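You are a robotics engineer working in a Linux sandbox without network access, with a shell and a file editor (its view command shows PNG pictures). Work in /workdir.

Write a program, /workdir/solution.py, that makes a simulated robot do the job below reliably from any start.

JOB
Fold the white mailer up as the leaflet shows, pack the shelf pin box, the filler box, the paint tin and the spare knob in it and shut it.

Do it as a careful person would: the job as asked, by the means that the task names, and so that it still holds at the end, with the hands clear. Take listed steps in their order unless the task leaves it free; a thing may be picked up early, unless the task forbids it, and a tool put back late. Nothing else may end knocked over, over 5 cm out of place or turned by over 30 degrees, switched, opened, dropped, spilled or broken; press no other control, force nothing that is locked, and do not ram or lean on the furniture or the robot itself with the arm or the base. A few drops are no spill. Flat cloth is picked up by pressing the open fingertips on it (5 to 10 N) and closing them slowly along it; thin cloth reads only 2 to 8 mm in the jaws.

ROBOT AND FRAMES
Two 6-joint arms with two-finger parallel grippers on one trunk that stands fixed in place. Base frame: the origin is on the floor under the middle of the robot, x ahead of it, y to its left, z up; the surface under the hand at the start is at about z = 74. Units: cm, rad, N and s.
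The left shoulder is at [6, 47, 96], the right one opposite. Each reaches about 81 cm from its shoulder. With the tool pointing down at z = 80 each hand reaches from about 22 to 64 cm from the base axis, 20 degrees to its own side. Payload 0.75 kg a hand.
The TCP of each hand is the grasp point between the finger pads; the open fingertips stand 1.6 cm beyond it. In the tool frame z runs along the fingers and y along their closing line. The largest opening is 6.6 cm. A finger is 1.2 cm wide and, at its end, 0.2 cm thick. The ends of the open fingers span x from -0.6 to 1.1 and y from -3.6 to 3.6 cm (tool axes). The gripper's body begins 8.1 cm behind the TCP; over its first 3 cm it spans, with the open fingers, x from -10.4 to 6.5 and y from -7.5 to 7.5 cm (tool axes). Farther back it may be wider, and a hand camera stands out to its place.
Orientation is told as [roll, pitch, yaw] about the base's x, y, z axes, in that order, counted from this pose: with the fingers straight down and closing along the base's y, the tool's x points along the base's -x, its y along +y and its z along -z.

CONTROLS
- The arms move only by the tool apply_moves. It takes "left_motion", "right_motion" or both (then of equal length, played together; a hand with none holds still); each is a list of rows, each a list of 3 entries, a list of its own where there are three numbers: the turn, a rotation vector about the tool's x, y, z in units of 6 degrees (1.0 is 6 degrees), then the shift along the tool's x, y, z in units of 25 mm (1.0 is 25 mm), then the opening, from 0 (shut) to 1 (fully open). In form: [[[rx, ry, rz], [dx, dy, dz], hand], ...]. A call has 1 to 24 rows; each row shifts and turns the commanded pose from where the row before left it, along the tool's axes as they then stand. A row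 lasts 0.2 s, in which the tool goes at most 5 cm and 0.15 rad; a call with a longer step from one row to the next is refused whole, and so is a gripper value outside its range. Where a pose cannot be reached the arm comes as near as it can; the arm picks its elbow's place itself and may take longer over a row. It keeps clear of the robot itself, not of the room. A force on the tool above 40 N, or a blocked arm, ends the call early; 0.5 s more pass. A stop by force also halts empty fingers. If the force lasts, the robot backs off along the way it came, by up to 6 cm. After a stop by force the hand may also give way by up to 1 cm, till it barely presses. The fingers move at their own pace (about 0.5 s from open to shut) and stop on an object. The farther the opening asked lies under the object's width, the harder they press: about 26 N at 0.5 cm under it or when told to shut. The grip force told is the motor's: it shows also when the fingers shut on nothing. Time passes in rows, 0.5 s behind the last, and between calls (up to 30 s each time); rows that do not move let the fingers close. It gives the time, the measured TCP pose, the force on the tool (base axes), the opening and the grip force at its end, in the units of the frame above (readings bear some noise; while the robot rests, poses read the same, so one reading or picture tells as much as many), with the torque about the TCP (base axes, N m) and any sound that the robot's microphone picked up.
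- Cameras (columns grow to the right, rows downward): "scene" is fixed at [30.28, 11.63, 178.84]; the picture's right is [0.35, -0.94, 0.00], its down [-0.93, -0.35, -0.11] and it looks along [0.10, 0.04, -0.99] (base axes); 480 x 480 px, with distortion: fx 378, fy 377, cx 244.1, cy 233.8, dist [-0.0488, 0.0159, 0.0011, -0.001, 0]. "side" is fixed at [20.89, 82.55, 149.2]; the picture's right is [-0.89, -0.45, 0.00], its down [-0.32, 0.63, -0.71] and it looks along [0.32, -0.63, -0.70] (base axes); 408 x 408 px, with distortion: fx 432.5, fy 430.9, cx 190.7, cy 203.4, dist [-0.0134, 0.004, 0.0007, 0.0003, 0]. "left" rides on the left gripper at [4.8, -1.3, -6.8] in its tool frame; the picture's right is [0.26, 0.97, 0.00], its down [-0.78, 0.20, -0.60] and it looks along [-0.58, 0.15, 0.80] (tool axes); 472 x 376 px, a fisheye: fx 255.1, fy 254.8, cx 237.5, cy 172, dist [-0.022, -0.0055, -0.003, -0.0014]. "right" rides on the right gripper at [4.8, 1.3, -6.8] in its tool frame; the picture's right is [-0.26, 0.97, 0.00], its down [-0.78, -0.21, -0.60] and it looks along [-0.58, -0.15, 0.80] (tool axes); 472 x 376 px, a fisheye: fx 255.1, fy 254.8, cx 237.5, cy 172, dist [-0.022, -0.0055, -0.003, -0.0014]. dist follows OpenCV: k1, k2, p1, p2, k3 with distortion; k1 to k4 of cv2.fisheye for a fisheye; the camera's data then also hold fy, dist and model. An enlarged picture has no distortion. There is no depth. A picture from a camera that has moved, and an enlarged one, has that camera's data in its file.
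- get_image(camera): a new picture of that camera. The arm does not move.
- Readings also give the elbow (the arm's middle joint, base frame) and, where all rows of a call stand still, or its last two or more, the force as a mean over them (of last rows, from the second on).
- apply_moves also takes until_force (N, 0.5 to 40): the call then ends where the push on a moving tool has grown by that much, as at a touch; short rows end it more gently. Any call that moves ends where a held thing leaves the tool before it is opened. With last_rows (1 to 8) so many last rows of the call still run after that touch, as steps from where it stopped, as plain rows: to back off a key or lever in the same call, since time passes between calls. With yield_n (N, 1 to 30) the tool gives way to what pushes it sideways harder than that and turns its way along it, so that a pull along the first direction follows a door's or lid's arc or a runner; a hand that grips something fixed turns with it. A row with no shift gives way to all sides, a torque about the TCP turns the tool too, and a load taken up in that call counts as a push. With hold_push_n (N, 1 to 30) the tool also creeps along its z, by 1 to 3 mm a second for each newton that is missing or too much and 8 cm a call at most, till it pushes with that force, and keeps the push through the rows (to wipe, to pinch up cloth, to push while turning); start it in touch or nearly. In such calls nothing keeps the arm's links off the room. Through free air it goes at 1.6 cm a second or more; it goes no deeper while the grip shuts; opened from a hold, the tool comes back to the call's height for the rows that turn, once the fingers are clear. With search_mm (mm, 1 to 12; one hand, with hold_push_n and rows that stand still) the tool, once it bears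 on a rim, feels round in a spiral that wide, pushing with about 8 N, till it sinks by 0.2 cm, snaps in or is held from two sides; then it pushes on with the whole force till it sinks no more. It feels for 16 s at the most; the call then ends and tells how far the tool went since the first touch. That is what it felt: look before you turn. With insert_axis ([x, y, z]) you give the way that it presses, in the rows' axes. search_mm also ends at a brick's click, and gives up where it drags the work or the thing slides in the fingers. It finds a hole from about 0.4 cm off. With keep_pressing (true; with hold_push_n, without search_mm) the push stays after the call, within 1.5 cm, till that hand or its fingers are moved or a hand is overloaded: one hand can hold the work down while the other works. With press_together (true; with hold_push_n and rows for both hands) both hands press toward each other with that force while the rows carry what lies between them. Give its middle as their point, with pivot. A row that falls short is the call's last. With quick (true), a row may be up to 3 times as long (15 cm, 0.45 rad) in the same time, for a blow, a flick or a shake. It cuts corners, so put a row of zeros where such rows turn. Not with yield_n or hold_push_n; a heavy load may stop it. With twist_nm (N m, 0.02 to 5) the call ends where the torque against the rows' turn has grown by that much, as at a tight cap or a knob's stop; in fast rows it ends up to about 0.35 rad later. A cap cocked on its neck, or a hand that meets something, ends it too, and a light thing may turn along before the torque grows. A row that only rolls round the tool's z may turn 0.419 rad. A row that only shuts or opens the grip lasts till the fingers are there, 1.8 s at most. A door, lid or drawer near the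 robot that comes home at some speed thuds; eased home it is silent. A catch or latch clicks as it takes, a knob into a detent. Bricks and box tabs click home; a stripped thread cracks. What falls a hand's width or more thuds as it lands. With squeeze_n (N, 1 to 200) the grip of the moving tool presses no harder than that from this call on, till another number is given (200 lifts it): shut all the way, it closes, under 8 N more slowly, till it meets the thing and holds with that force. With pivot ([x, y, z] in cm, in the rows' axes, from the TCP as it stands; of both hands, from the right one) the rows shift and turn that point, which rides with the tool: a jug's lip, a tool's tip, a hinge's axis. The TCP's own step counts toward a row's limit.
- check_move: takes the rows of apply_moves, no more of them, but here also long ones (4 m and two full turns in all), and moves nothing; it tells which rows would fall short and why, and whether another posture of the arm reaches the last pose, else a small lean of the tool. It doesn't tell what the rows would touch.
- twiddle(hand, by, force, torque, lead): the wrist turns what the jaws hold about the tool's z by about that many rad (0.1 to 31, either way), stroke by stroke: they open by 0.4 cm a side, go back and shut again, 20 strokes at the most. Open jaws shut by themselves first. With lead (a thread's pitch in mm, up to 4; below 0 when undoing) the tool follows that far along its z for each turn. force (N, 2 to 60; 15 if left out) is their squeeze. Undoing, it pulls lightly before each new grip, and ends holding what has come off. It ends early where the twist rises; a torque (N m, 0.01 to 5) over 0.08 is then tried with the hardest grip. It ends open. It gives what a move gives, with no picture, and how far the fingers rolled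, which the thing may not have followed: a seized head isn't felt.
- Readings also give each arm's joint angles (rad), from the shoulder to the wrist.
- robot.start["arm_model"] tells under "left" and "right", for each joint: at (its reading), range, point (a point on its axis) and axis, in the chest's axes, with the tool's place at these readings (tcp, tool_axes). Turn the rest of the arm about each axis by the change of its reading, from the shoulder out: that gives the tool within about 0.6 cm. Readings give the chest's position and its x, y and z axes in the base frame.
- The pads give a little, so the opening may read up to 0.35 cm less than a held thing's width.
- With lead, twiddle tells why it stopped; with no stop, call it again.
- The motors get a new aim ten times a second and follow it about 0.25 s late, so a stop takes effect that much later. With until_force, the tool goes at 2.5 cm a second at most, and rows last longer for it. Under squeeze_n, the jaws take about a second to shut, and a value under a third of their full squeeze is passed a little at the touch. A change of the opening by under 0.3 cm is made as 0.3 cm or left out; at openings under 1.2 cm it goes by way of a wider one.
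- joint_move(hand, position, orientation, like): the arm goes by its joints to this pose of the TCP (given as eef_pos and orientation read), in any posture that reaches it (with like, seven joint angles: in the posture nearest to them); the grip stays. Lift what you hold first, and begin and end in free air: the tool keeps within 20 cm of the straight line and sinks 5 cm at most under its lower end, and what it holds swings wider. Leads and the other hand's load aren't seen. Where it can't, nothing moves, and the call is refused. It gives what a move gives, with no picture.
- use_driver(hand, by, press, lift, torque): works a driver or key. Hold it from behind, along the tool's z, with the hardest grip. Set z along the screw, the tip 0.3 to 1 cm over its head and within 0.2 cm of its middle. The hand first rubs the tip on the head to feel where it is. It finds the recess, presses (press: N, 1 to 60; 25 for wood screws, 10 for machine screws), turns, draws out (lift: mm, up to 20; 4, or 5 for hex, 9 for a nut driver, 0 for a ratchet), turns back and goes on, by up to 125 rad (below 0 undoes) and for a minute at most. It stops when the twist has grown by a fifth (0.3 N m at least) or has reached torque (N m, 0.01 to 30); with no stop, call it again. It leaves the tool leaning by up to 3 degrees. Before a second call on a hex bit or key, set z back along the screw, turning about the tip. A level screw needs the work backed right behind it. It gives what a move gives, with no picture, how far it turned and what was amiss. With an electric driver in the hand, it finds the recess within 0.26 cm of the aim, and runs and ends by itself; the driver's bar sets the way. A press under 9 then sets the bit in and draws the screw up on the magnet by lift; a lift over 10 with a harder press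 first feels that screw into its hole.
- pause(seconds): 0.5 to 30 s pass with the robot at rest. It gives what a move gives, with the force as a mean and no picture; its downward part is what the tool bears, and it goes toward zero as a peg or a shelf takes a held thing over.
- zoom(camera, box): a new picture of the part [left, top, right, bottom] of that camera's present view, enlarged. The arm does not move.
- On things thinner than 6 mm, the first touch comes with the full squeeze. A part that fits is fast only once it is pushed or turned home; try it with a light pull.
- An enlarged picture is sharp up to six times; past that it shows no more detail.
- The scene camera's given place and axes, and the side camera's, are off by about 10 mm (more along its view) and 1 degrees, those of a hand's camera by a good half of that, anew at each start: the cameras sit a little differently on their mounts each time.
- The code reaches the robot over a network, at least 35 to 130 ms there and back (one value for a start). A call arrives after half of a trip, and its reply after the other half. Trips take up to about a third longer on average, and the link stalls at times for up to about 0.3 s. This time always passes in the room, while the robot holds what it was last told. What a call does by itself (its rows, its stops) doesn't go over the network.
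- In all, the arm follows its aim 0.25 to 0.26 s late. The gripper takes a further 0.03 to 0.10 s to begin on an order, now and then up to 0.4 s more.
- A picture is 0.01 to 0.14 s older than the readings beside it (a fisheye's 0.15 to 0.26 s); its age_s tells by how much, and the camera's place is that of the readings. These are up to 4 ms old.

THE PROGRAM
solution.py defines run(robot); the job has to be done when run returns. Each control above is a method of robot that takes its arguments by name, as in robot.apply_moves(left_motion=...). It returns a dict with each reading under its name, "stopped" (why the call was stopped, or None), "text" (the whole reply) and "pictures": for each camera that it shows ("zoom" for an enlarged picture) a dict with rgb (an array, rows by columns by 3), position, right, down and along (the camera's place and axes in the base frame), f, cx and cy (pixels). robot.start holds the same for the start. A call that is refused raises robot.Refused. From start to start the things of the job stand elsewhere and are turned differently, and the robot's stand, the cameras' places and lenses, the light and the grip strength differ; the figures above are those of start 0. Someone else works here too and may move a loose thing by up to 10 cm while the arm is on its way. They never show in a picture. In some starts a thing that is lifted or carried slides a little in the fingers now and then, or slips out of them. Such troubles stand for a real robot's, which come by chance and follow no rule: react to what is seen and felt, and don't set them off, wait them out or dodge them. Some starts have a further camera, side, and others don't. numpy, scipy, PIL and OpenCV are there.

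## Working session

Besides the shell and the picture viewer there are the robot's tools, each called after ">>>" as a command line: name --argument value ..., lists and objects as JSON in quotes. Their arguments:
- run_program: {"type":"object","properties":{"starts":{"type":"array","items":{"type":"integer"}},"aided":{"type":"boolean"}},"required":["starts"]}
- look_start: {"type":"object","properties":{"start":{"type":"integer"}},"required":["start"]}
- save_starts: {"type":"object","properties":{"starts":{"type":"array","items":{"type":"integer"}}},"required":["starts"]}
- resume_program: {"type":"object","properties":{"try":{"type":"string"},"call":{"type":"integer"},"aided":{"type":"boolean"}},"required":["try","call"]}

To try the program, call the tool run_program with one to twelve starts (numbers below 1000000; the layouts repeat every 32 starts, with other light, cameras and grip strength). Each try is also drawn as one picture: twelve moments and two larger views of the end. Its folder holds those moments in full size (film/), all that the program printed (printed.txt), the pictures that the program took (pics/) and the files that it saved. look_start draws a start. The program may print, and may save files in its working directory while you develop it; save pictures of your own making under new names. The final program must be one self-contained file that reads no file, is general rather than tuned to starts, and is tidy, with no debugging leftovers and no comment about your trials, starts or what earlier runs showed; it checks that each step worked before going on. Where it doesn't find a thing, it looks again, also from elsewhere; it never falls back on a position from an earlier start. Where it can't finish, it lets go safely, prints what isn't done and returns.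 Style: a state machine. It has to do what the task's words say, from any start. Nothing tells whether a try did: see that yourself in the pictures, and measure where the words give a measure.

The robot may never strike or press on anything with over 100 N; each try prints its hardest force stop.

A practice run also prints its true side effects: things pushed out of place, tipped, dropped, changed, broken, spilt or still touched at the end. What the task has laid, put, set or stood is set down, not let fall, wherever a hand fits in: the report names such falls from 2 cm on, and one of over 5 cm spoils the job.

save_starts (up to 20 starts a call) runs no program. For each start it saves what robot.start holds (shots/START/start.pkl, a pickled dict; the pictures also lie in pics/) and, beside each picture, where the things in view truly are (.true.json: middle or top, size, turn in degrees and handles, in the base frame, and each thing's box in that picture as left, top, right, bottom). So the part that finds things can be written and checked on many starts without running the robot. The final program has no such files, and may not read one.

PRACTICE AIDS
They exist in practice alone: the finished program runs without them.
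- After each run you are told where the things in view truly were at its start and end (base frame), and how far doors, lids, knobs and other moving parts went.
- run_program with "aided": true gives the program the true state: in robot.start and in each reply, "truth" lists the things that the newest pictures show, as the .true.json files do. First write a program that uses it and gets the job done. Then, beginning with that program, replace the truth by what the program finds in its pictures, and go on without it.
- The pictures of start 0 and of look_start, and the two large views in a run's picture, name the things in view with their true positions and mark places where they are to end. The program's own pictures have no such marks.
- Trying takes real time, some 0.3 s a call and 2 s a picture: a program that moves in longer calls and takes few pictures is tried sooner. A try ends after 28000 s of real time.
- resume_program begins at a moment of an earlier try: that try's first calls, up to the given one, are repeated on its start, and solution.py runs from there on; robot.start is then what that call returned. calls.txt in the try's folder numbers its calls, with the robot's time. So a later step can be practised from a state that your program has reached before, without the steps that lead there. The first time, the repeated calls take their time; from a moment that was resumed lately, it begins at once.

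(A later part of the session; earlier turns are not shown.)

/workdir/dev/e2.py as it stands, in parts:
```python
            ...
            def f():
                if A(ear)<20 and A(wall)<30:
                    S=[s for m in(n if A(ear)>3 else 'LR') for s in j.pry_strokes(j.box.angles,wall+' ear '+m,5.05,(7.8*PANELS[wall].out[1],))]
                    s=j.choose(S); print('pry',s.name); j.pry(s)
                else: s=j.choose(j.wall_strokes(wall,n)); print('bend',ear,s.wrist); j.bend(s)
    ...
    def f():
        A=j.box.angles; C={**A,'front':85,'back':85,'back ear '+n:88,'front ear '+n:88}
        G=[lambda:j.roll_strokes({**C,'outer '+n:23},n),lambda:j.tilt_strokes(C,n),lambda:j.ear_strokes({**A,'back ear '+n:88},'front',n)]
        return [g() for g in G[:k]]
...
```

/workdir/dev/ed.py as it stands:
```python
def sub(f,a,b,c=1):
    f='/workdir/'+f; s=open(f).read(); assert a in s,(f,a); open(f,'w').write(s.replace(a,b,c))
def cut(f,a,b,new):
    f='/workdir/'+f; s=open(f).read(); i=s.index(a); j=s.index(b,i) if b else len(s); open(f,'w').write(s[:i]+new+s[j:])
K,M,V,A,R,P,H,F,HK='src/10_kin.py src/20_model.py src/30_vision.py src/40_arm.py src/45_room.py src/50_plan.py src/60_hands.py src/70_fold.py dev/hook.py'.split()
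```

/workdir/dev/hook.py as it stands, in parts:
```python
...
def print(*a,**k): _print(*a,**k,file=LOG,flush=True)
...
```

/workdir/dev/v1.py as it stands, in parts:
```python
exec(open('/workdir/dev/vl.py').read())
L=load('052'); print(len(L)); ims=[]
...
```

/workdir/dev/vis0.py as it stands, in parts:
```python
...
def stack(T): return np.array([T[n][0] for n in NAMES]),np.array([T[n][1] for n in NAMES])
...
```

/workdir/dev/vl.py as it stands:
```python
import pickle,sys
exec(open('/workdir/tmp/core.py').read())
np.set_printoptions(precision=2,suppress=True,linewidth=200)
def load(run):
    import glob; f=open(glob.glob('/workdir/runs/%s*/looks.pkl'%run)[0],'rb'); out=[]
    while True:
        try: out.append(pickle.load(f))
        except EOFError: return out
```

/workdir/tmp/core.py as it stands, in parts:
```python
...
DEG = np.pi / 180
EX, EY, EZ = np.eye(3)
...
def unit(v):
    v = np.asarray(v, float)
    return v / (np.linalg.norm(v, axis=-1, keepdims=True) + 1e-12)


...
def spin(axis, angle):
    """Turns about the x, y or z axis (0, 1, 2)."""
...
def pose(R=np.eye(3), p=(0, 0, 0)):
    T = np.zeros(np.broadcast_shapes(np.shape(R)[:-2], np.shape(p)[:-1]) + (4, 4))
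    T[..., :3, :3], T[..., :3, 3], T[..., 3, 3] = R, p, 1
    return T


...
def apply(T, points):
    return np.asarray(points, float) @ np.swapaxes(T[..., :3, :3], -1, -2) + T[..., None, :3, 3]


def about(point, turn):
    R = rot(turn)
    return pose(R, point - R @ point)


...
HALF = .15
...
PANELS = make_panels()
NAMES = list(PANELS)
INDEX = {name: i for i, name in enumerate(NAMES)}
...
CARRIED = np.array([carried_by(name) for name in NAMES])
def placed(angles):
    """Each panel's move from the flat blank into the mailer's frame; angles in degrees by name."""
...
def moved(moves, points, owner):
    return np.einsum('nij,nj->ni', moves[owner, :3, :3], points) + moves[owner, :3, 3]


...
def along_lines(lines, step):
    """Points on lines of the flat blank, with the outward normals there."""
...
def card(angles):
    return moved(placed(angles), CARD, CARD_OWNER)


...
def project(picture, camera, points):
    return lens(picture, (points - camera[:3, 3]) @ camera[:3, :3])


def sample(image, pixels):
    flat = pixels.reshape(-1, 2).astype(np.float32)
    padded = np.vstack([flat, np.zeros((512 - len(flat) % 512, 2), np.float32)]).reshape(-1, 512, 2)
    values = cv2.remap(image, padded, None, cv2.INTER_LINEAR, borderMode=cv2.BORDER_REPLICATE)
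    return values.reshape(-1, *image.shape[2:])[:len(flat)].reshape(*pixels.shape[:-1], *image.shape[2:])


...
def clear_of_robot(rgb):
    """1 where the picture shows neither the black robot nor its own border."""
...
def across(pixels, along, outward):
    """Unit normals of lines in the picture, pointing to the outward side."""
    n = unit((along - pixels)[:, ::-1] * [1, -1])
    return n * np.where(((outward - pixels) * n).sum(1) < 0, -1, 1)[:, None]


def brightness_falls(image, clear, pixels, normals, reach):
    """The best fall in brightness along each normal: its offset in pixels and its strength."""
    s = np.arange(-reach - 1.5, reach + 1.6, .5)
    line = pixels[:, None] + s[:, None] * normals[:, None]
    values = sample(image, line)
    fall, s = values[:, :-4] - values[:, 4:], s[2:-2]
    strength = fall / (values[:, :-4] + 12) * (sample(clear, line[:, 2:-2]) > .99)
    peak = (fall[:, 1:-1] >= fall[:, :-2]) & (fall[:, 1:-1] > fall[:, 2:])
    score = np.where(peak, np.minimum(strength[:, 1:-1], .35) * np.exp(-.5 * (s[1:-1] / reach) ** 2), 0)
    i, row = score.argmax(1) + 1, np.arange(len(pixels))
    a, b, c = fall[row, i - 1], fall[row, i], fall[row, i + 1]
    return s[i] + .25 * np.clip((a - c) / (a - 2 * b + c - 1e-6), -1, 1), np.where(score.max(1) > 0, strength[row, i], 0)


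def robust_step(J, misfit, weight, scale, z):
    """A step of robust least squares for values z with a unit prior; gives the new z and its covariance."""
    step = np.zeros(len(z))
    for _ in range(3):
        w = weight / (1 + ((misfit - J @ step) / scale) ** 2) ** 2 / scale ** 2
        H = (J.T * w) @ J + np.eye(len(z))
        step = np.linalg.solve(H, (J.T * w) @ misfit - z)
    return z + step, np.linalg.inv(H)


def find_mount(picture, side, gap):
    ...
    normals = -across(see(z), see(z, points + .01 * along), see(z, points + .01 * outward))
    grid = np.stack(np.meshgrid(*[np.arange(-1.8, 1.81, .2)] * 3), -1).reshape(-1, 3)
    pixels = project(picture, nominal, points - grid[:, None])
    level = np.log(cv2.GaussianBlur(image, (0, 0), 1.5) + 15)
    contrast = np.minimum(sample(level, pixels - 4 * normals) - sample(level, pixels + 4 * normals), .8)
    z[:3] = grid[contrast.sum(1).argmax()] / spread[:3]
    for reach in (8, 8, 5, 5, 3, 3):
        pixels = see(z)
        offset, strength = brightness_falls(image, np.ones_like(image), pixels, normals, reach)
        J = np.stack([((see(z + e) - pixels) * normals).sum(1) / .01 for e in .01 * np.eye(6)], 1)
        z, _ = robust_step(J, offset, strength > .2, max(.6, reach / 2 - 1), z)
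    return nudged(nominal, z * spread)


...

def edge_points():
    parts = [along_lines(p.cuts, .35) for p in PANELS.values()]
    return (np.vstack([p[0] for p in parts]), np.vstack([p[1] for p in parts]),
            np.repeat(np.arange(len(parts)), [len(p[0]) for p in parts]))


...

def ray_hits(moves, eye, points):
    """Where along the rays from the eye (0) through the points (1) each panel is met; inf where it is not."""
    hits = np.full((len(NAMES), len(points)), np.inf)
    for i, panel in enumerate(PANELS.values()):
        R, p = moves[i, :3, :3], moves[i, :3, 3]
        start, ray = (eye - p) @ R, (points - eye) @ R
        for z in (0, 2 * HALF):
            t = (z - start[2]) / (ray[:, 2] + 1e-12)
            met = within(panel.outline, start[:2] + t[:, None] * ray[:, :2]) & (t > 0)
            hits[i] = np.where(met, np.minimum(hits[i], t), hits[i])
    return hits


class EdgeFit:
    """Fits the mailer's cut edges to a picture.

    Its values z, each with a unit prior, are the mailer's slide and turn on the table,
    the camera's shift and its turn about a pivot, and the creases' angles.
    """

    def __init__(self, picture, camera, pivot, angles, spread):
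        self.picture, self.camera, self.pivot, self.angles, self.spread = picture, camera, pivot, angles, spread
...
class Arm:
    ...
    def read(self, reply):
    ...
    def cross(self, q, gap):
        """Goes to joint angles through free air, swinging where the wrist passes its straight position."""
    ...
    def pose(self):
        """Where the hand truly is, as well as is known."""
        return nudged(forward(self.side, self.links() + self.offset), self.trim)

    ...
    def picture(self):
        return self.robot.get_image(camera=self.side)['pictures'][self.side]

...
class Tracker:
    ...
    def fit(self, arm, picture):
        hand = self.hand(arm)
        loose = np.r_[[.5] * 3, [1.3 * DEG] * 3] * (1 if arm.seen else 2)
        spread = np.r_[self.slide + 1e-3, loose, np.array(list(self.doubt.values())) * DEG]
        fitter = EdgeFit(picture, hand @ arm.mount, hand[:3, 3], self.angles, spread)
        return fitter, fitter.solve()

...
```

View /workdir/tmp/a.png

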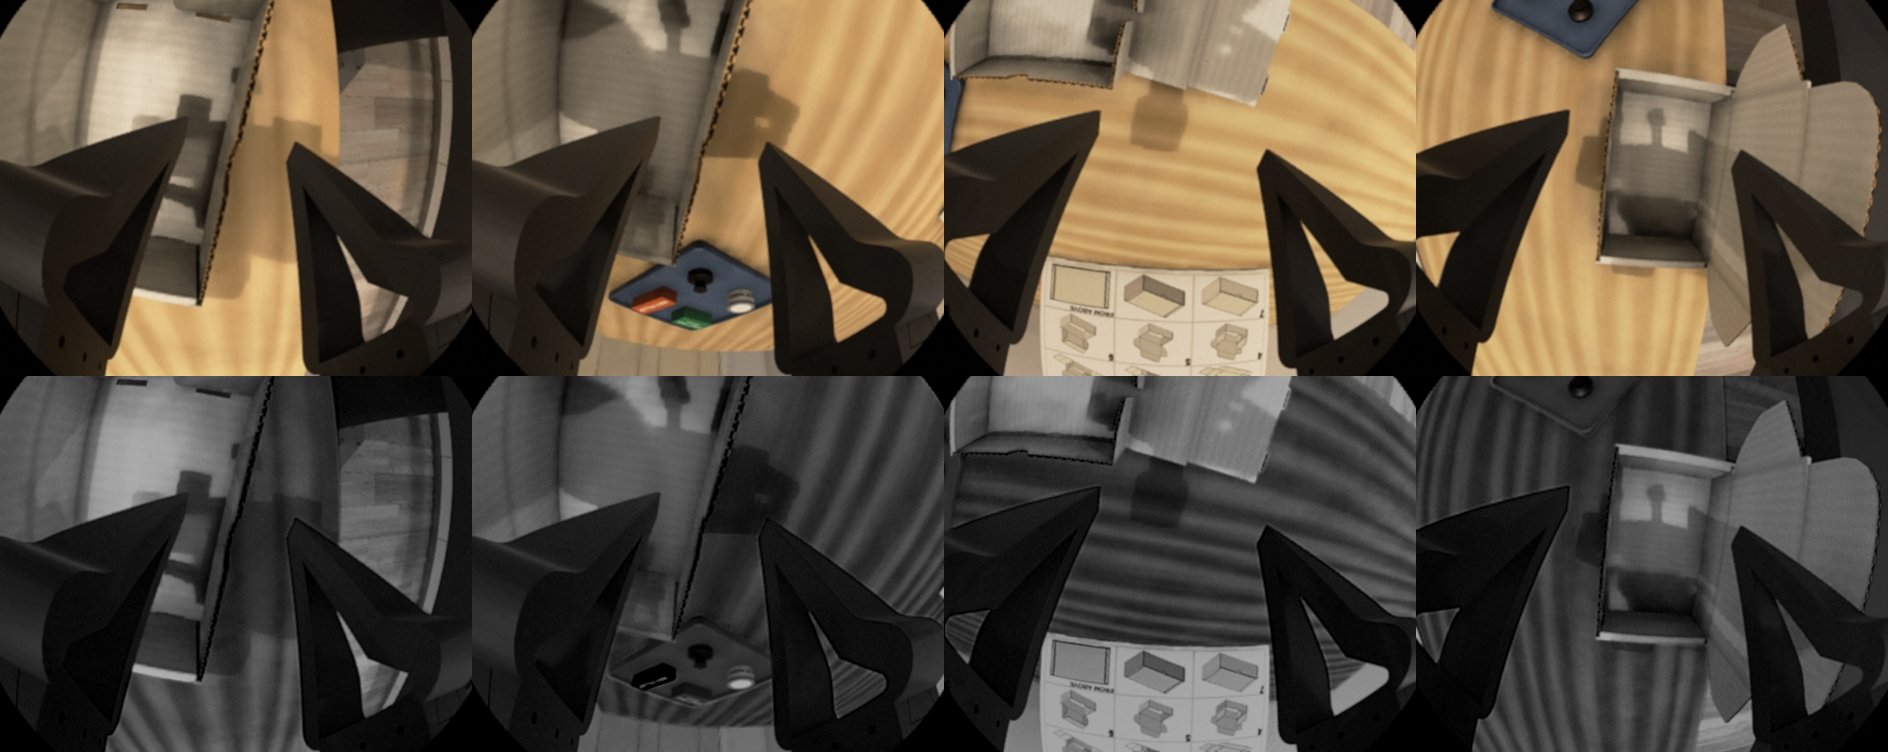

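```bash
cd /workdir; cp tmp/core.py tmp/core_old.py; python - <<'E'
exec(open('/workdir/dev/ed.py').read())
cut(V,'def brightness_falls','def robust_step','''def strongest(change, strength, s, reach):
    """For profiles along lines, the best peak of the change near the middle: its offset and its strength."""
    peak = (change[:, 1:-1] >= change[:, :-2]) & (change[:, 1:-1] > change[:, 2:])
    score = np.where(peak, np.minimum(strength[:, 1:-1], .35) * np.exp(-.5 * (s[1:-1] / reach) ** 2), 0)
    i, row = score.argmax(1) + 1, np.arange(len(change))
    a, b, c = change[row, i - 1], change[row, i], change[row, i + 1]
    return s[i] + .25 * np.clip((a - c) / (a - 2 * b + c - 1e-6), -1, 1), np.where(score.max(1) > 0, strength[row, i], 0)


def profiles(image, pixels, normals, reach):
    """Offsets along the normals, and the picture's values a pixel before and a pixel beyond each."""
    s = np.arange(-reach - 1.5, reach + 1.6, .5)
    values = sample(image, pixels[:, None] + s[:, None] * normals[:, None])
    return s[2:-2], values[:, :-4], values[:, 4:]


''')
sub(V,'''        offset, strength = brightness_falls(image, np.ones_like(image), pixels, normals, reach)
''','''        offsets, before, beyond = profiles(image, pixels, normals, reach)
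        offset, strength = strongest(before - beyond, (before - beyond) / (before + 12), offsets, reach)
''')
cut(V,'def edge_points','def ray_hits','''def edge_points(lines):
    parts = [along_lines(lines(panel), EDGE_STEP) for panel in PANELS.values()]
    return (np.vstack([p[0] for p in parts]), np.vstack([p[1] for p in parts]),
            np.repeat(np.arange(len(parts)), [len(p[0]) for p in parts]))


def crease_line(panel):
    corners = panel.outline - panel.crease[:2]
    reach = (corners @ panel.axis[:2])[corners @ panel.out[:2] < .3]
    return [panel.crease[:2] + np.outer([reach.min(), reach.max()], panel.axis[:2])] if panel.parent else []


EDGE_STEP = .35
CUT, CUT_NORMAL, CUT_OWNER = edge_points(lambda panel: panel.cuts)
CREASE, _, CREASE_OWNER = edge_points(crease_line)
CREASE_PARENT = np.array([INDEX[PANELS[NAMES[i]].parent] for i in CREASE_OWNER])


def dot(a, b):
    return (a * b).sum(-1, keepdims=True)


''')
cut(V,'class EdgeFit',None,'''def edges_in_sight(moves, eye):
    """The mailer's edges as an eye sees them.

    Gives points, their lines' directions, the way across from the card's face, the panels that carry them,
    whether the dark core of a cut lies beside them, and whether more card lies behind.
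    """
    points, up = moved(moves, CUT, CUT_OWNER), moves[CUT_OWNER, :3, 2]
    out = np.einsum('nij,nj->ni', moves[CUT_OWNER, :3, :3], CUT_NORMAL)
    facing, core = dot(unit(eye - points), up), dot(unit(eye - points), out) > .2
    near, steep, core = up * HALF * np.sign(facing), abs(facing[:, 0]) > .12, core[:, 0]
    parts = [(points + near, np.cross(up, out), np.where(core[:, None], -near, out), CUT_OWNER, CUT_OWNER, core, steep | core, ~steep),
             (points - near, np.cross(up, out), near, CUT_OWNER, CUT_OWNER, core, core, core)]
    points, first, second = moved(moves, CREASE, CREASE_OWNER), moves[CREASE_PARENT, :3, 2], moves[CREASE_OWNER, :3, 2]
    along, sight, inward = unit(np.cross(first, second)), unit(eye - points), unit(first + second)
    out = unit(np.cross(along, sight))
    out *= -np.sign(dot(out, inward))
    rim, valley = dot(sight, first) * dot(sight, second) < 0, dot(sight, first) > 0
    points += HALF * np.where(rim, out, np.where(valley, inward / np.maximum(dot(inward, first), .5), -inward))
    folded, never = dot(first, second)[:, 0] < .85, np.zeros(len(points), bool)
    parts.append((points, along, out, CREASE_PARENT, CREASE_OWNER, never, folded, never))
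    points, along, out, owner, joined, core, shown, backed = map(np.concatenate, zip(*parts))
    inside = np.r_[np.zeros(2 * len(CUT), bool), ~rim[:, 0]]
    points, along, out, owner, joined, core, backed, inside = (a[shown] for a in (points, along, out, owner, joined, core, backed, inside))
    hits = ray_hits(moves, eye, points)
    hits[owner, np.arange(len(points))] = hits[joined, np.arange(len(points))] = np.inf
    over = np.isfinite(hits.min(0)) | inside
    seen = (hits.min(0) > .995) & (over | ~backed)
    return (a[seen] for a in (points, along, out, owner, core, over))


class EdgeFit:
    """Fits the mailer's cuts and creases to a picture.

    Its values z, each with a unit prior, are the mailer's slide and turn on the table,
    the camera's shift and its turn about a pivot, and the creases' angles.
    """

    def __init__(self, picture, camera, pivot, angles, spread):
        self.picture, self.camera, self.pivot, self.angles, self.spread = picture, camera, pivot, angles, spread
        self.clear = clear_of_robot(picture['rgb'])
        rgb = cv2.GaussianBlur(picture['rgb'].astype(np.float32), (0, 0), .6) + 6
        soft = np.log(cv2.GaussianBlur(rgb, (0, 0), 1))
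        warmth, pixels = soft[..., 0] - soft[..., 2], project(picture, camera, card(angles))
        pale = np.percentile(np.r_[sample(warmth, pixels)[sample(self.clear, pixels) > .99], warmth.mean()], 30)
        pale = np.clip(1.6 - 5 * abs(warmth - pale), .15, 1).astype(np.float32)
        self.image = np.dstack([rgb[..., ::2], pale, self.clear])
        coarse = cv2.GaussianBlur(self.image, (0, 0), 2.2)
        self.coarse = np.dstack([np.log(coarse[..., 1]), 1.5 * np.log(coarse[..., 0] / coarse[..., 1]), coarse[..., 2], self.clear])

    def state(self, z):
        """The move that corrects the camera's pose in the mailer's frame, and the angles."""
        x = z * self.spread
        move = pose(spin(2, x[2]), [x[0], x[1], 0]) @ pose(p=x[3:6]) @ about(self.pivot, x[6:9])
        return move, {name: self.angles[name] + d / DEG for name, d in zip(NAMES[1:], x[9:])}

    def view(self, z, flow=True):
        """The edge points in the picture: pixels, normals, weights, dark cores, and how the pixels move with z."""
        move, angles = self.state(z)
        camera, moves = move @ self.camera, placed(angles)
        edges = list(edges_in_sight(moves, camera[:3, 3]))
        pixels = project(self.picture, camera, edges[0])
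        seen = (sample(self.clear, pixels) > .99) & (unit(edges[0] - camera[:3, 3]) @ camera[:3, 2] > .15)
        pixels, points, along, out, owner, core, over = (a[seen] for a in (pixels, *edges))
        slope = np.stack([project(self.picture, camera, points + .01 * e) - pixels for e in np.eye(3)], -1) / .01
        along, out = np.einsum('nij,knj->kni', slope, np.array([along, out]))
        weight = np.clip(np.linalg.norm(along, axis=1) * EDGE_STEP / 4, 0, 1) * np.where(over, np.where(core, .7, .25), 1)
        J = None
        if flow:
            pivot = apply(move, [self.pivot])[0]
            flow = [0 * points - EX, 0 * points - EY, np.cross(points, EZ)]
            flow += [0 * points - move[:3, i] for i in range(3)] + [np.cross(points - pivot, move[:3, i]) for i in range(3)]
            flow += [np.cross(moves[i, :3, :3] @ panel.axis, points - apply(moves[i], [panel.crease])) * CARRIED[i, owner, None]
                     for i, panel in enumerate(PANELS.values()) if i]
            J = np.einsum('nij,knj->nik', slope, np.array(flow)) * self.spread
        return pixels, across(pixels, pixels + along, pixels + out), weight, core, J

    def steps(self, pixels, normals, core, reach):
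        """How far along each normal the pale card ends, and how clearly (0 to 1)."""
        offsets, before, beyond = profiles(self.image, pixels, normals, reach)
        fall = (before - beyond)[..., :2]
        change = np.where(core[:, None], fall[..., 1], np.linalg.norm(fall, axis=-1) / 1.2)
        pale = np.maximum(before[..., 2], np.c_[before[:, :2, 2], before[:, :-2, 2]])
        strength = change / np.maximum(before[..., 1], beyond[..., 1]) * pale * (before[..., 3] * beyond[..., 3] > .99)
        offset, strength = strongest(change, strength, offsets, reach)
        return offset, np.clip((strength - .05) / .12, 0, 1)

    def guesses(self, z0):
        """The best of many random values around z0, judged by the contrast across the edges."""
        pixels, normals, weight, _, J = self.view(z0)
        if len(pixels) < 20:
            return []
        every = slice(None, None, len(pixels) // 250 + 1)
        pixels, normals, weight, J = pixels[every], normals[every], weight[every] * every.step, J[every]
        rng = np.random.default_rng(0)
        Z = rng.normal(size=(3000, len(z0))) * 1.2 - z0
        for k in range(4):
            at = pixels + np.moveaxis(J @ Z.T, -1, 0)
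            inner, outer = sample(self.coarse, at - 4 * normals), sample(self.coarse, at + 4 * normals)
            contrast = np.clip(np.linalg.norm((inner - outer)[..., :2], axis=-1), 0, .5) * inner[..., 2] * inner[..., 3] * outer[..., 3]
            best = Z[np.argsort(.15 * ((Z + z0) ** 2).sum(1) - contrast @ weight)[:25]]
            Z = np.vstack([best, np.repeat(best, 40, 0) + rng.normal(size=(1000, len(z0))) * .4 / (k + 1)])
        return [z0 + best[i] for i in (0, 10, 24)]

    def refine(self, z, reaches=(12, 8, 5, 5, 3, 3, 2, 2)):
        for reach in reaches:
            pixels, normals, weight, core, J = self.view(z)
            if len(pixels) < 20:
                return None
            offset, clarity = self.steps(pixels, normals, core, reach)
            z, covariance = robust_step(np.einsum('ni,nik->nk', normals, J), offset, weight * clarity / 4, max(.7, reach / 2.5), z)
        good = weight * clarity * np.exp(-offset ** 2)
        return dict(z=z, covariance=covariance * np.outer(self.spread, self.spread), pixels=pixels, good=good, weight=weight,
                    share=good.sum() / weight.sum(), score=good.sum() - .3 * weight.sum() - .5 * z @ z)

    def rough_score(self, z):
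        pixels, normals, weight, core, _ = self.view(z, False)
        if len(pixels) < 20:
            return -np.inf
        offset, clarity = self.steps(pixels, normals, core, 4)
        return weight @ (clarity * np.exp(-offset ** 2 / 9) - .3) - .5 * z @ z

    def solve(self):
        """The best fit; each crease that is in much doubt is then tried at all its likely angles."""
        start = np.zeros(len(self.spread))
        fits = [fit for fit in map(self.refine, [start] + self.guesses(start)) if fit]
        best = max(fits, key=lambda fit: fit['score'], default=None)
        for i in np.flatnonzero(self.spread[9:] > 5 * DEG) + 9 if best else ():
            trials = np.tile(best['z'], (int(min(6 * self.spread[i] / (3 * DEG), 45)), 1))
            trials[:, i] = np.linspace(-3, 3, len(trials))
            z = max(trials, key=self.rough_score)
            if abs(z[i] - best['z'][i]) * self.spread[i] > 3 * DEG:
                best = max([best, self.refine(z, (5, 5, 3, 2, 2)) or best], key=lambda fit: fit['score'])
        return best
''')
E
cat src/[1-8]*.py > tmp/core.py
cat > dev/v2.py <<'E'
import sys,time
src=open('/workdir/dev/vl.py').read()
if os_:=__import__('os').environ.get('OLD'): src=src.replace('core.py','core_old.py')
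exec(src)
runs=sys.argv[1].split(','); ims=[]; tot=[]; t0=time.time()
def drawn(P,f,tag):
    im=cv2.resize(P['rgb'][...,::-1],None,fx=1,fy=1).copy()
    for u,g,w in zip(f['pixels'],f['good'],f['weight']) if f else (): cv2.circle(im,tuple(int(v+.5) for v in u),1,(0,200,0) if g>.4*w else (0,0,255) if w>.26 else (255,100,0),-1)
    cv2.putText(im,tag,(5,20),0,.6,(0,255,255),2); return im
for run in runs:
    for r in load(run):
        F=EdgeFit(r['picture'],r['camera'],r['pivot'],r['angles'],r['spread']); f=F.solve()
        bad=''
        if f:
            A=F.state(f['z'])[1]; sd=dict(zip(NAMES[1:],np.sqrt(np.diag(f['covariance'])[9:])/DEG)); pr=dict(zip(NAMES[1:],r['spread'][9:]/DEG))
            bad=' '.join('%s:%.0f~%.0f>%.0f~%.1f/%.0f'%(k,r['angles'][k],pr[k],A[k],sd[k],v) for k,v in r['truth'].items() if abs(A[k]-v)>max(4,3*sd[k]))
        sh,g=(f['share'],f['good'].sum()) if f else (0,0); fail=sh<.55 or g<25; tot.append((sh,fail,bool(bad)))
        if fail or bad:
            if len(sys.argv)>2: print(run,r['n'],r['side'][0],'%.2f/%d'%(sh,g),bad[:170])
            ims.append(drawn(r['picture'],f,'%s %d %.2f'%(run,r['n'],sh)))
print(len(tot),np.mean(tot,0),'%.1fs each'%((time.time()-t0)/len(tot)))
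for k in range(0,len(ims),12):
    L=ims[k:k+12]; cv2.imwrite('/workdir/tmp/v%d.png'%(k//12),np.vstack([np.hstack((L+[L[0]*0]*3)[i:i+4]) for i in range(0,len(L),4)]))
E
export OMP_NUM_THREADS=1 OPENBLAS_NUM_THREADS=1; (OLD=1 python dev/v2.py 040,041,042,043,044,048,049,050,051,052 > tmp/old.txt 2>&1 &) ; sleep 1; python dev/v2.py 040,041,042,043,044,048,049,050,051,052 v; cat tmp/old.txt
```

```text
040 36 l 0.53/87 back ear R:86~8>86~3.9/38
040 43 l 0.49/98 
040 78 l 0.52/83 
041 36 l 0.61/103 lid:-0~2>-1~1.2/10 tuck:-0~2>-1~1.1/-10
042 36 l 0.51/60 back:88~8>94~2.5/79 wing R:1~2>1~1.5/13
042 62 l 0.17/27 front:88~8>94~2.1/80
042 98 l 0.16/30 front ear R:86~8>86~3.1/14
042 133 l 0.51/56 back:88~8>86~1.8/78
043 36 l 0.53/68 back:88~8>91~2.2/79
043 49 l 0.67/74 back:78~2>78~1.3/71
043 64 l 0.54/99 front ear L:9~2>9~1.5/-4
043 81 l 0.17/30 front ear R:86~8>81~4.1/16
043 88 l 0.17/29 front ear R:86~8>82~3.3/16
043 95 l 0.17/32 front:80~8>78~2.0/85 front ear R:86~8>87~2.3/16
044 25 l 0.75/99 back:79~2>79~1.3/72
044 99 l 0.12/14 back:85~8>87~1.8/81
044 143 l 0.51/55 outer R:90~4>90~4.0/51 top R:90~4>90~4.0/36 inner R:90~4>90~4.0/69
048 12 l 0.25/69 front:0~0>-0~0.3/74 back:0~0>-0~0.3/72
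048 108 l 0.51/120 outer L:90~4>91~0.7/51 top L:90~4>90~4.0/33 inner L:90~4>90~4.0/64
048 114 l 0.56/180 front:93~2>92~1.1/83
049 56 r 0.66/186 front ear R:97~2>97~1.5/92
049 74 r 0.66/188 front ear R:97~2>97~1.5/93
050 21 r 0.53/142 
050 26 l 0.61/158 front:80~2>80~1.5/91 back:67~2>66~1.1/58
050 28 l 0.58/171 front:90~6>91~2.9/79 back ear R:85~2>85~1.4/80
050 30 l 0.69/194 back ear R:80~2>80~1.5/85
050 57 l 0.59/125 top L:90~4>90~4.0/56 inner L:90~4>90~4.0/38 back ear R:84~2>84~1.5/79
050 63 l 0.66/157 outer L:90~4>90~1.5/51
051 21 r 0.53/142 
051 26 l 0.62/163 front:80~2>80~1.5/90 back:67~2>66~1.1/59
051 58 l 0.65/129 front ear R:94~2>94~1.5/99
052 3 l 0.63/63 front ear R:99~2>99~1.4/93 back ear R:83~2>83~1.5/77
052 13 l 0.72/66 back ear R:77~2>77~1.5/84
052 16 l 0.52/18 
052 29 r 0.43/86 
052 35 l 0.67/95 top L:80~2>80~1.4/95 inner L:99~2>99~1.4/85
164 [0.69 0.12 0.18] 0.4s each
164 [0.69 0.19 0.19] 0.2s each
```

View /workdir/tmp/v0.png

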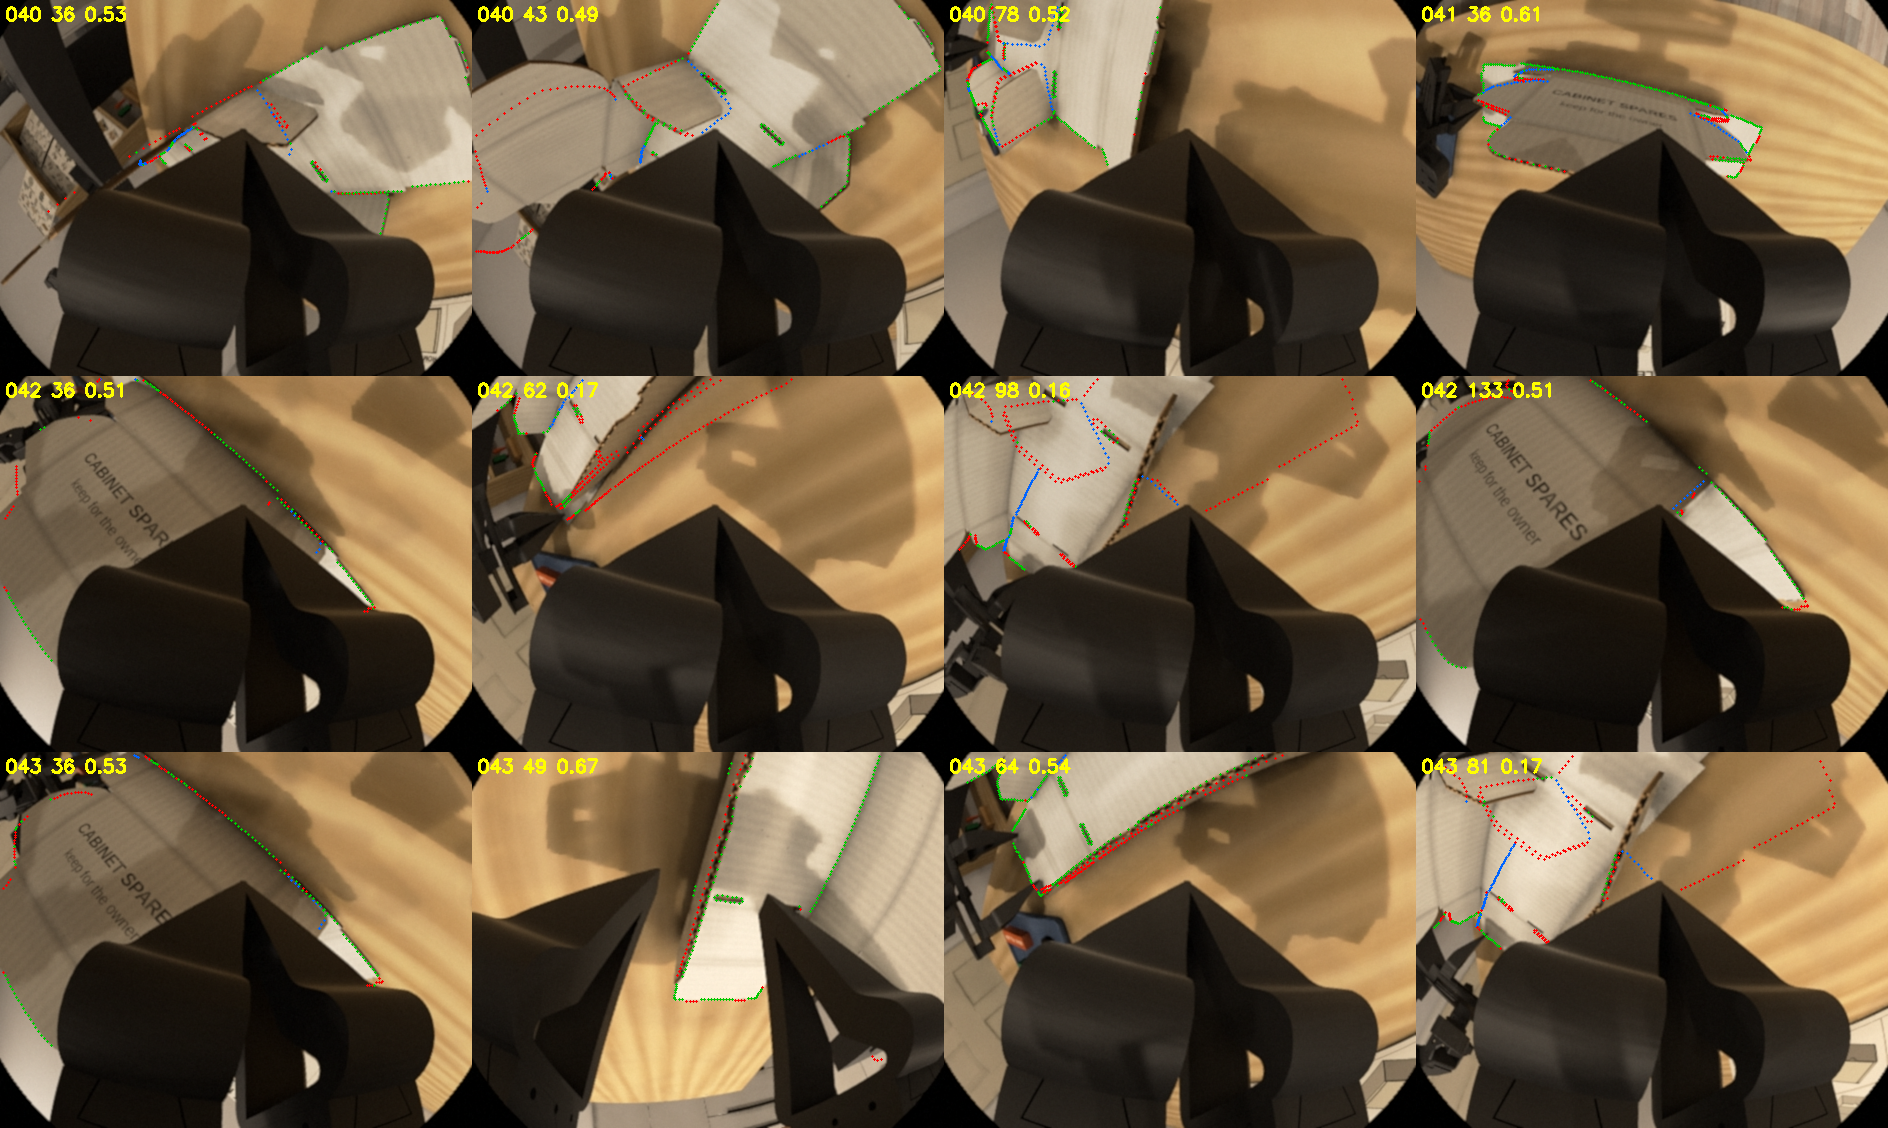

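```bash
cd /workdir; export OMP_NUM_THREADS=1 OPENBLAS_NUM_THREADS=1; sed -i 's/if fail or bad:/if fail or bad or len(sys.argv)>3:/' dev/v2.py; python dev/v2.py 052 v all
```

```text
052 3 l 0.63/63 front ear R:99~2>99~1.4/93 back ear R:83~2>83~1.5/77
052 13 l 0.72/66 back ear R:77~2>77~1.5/84
052 16 l 0.52/18 
052 23 l 0.71/45 
052 25 l 0.75/105 
052 29 r 0.43/86 
052 35 l 0.67/95 top L:80~2>80~1.4/95 inner L:99~2>99~1.4/85
052 70 l 0.79/135 
8 [0.65 0.25 0.38] 0.3s each
```

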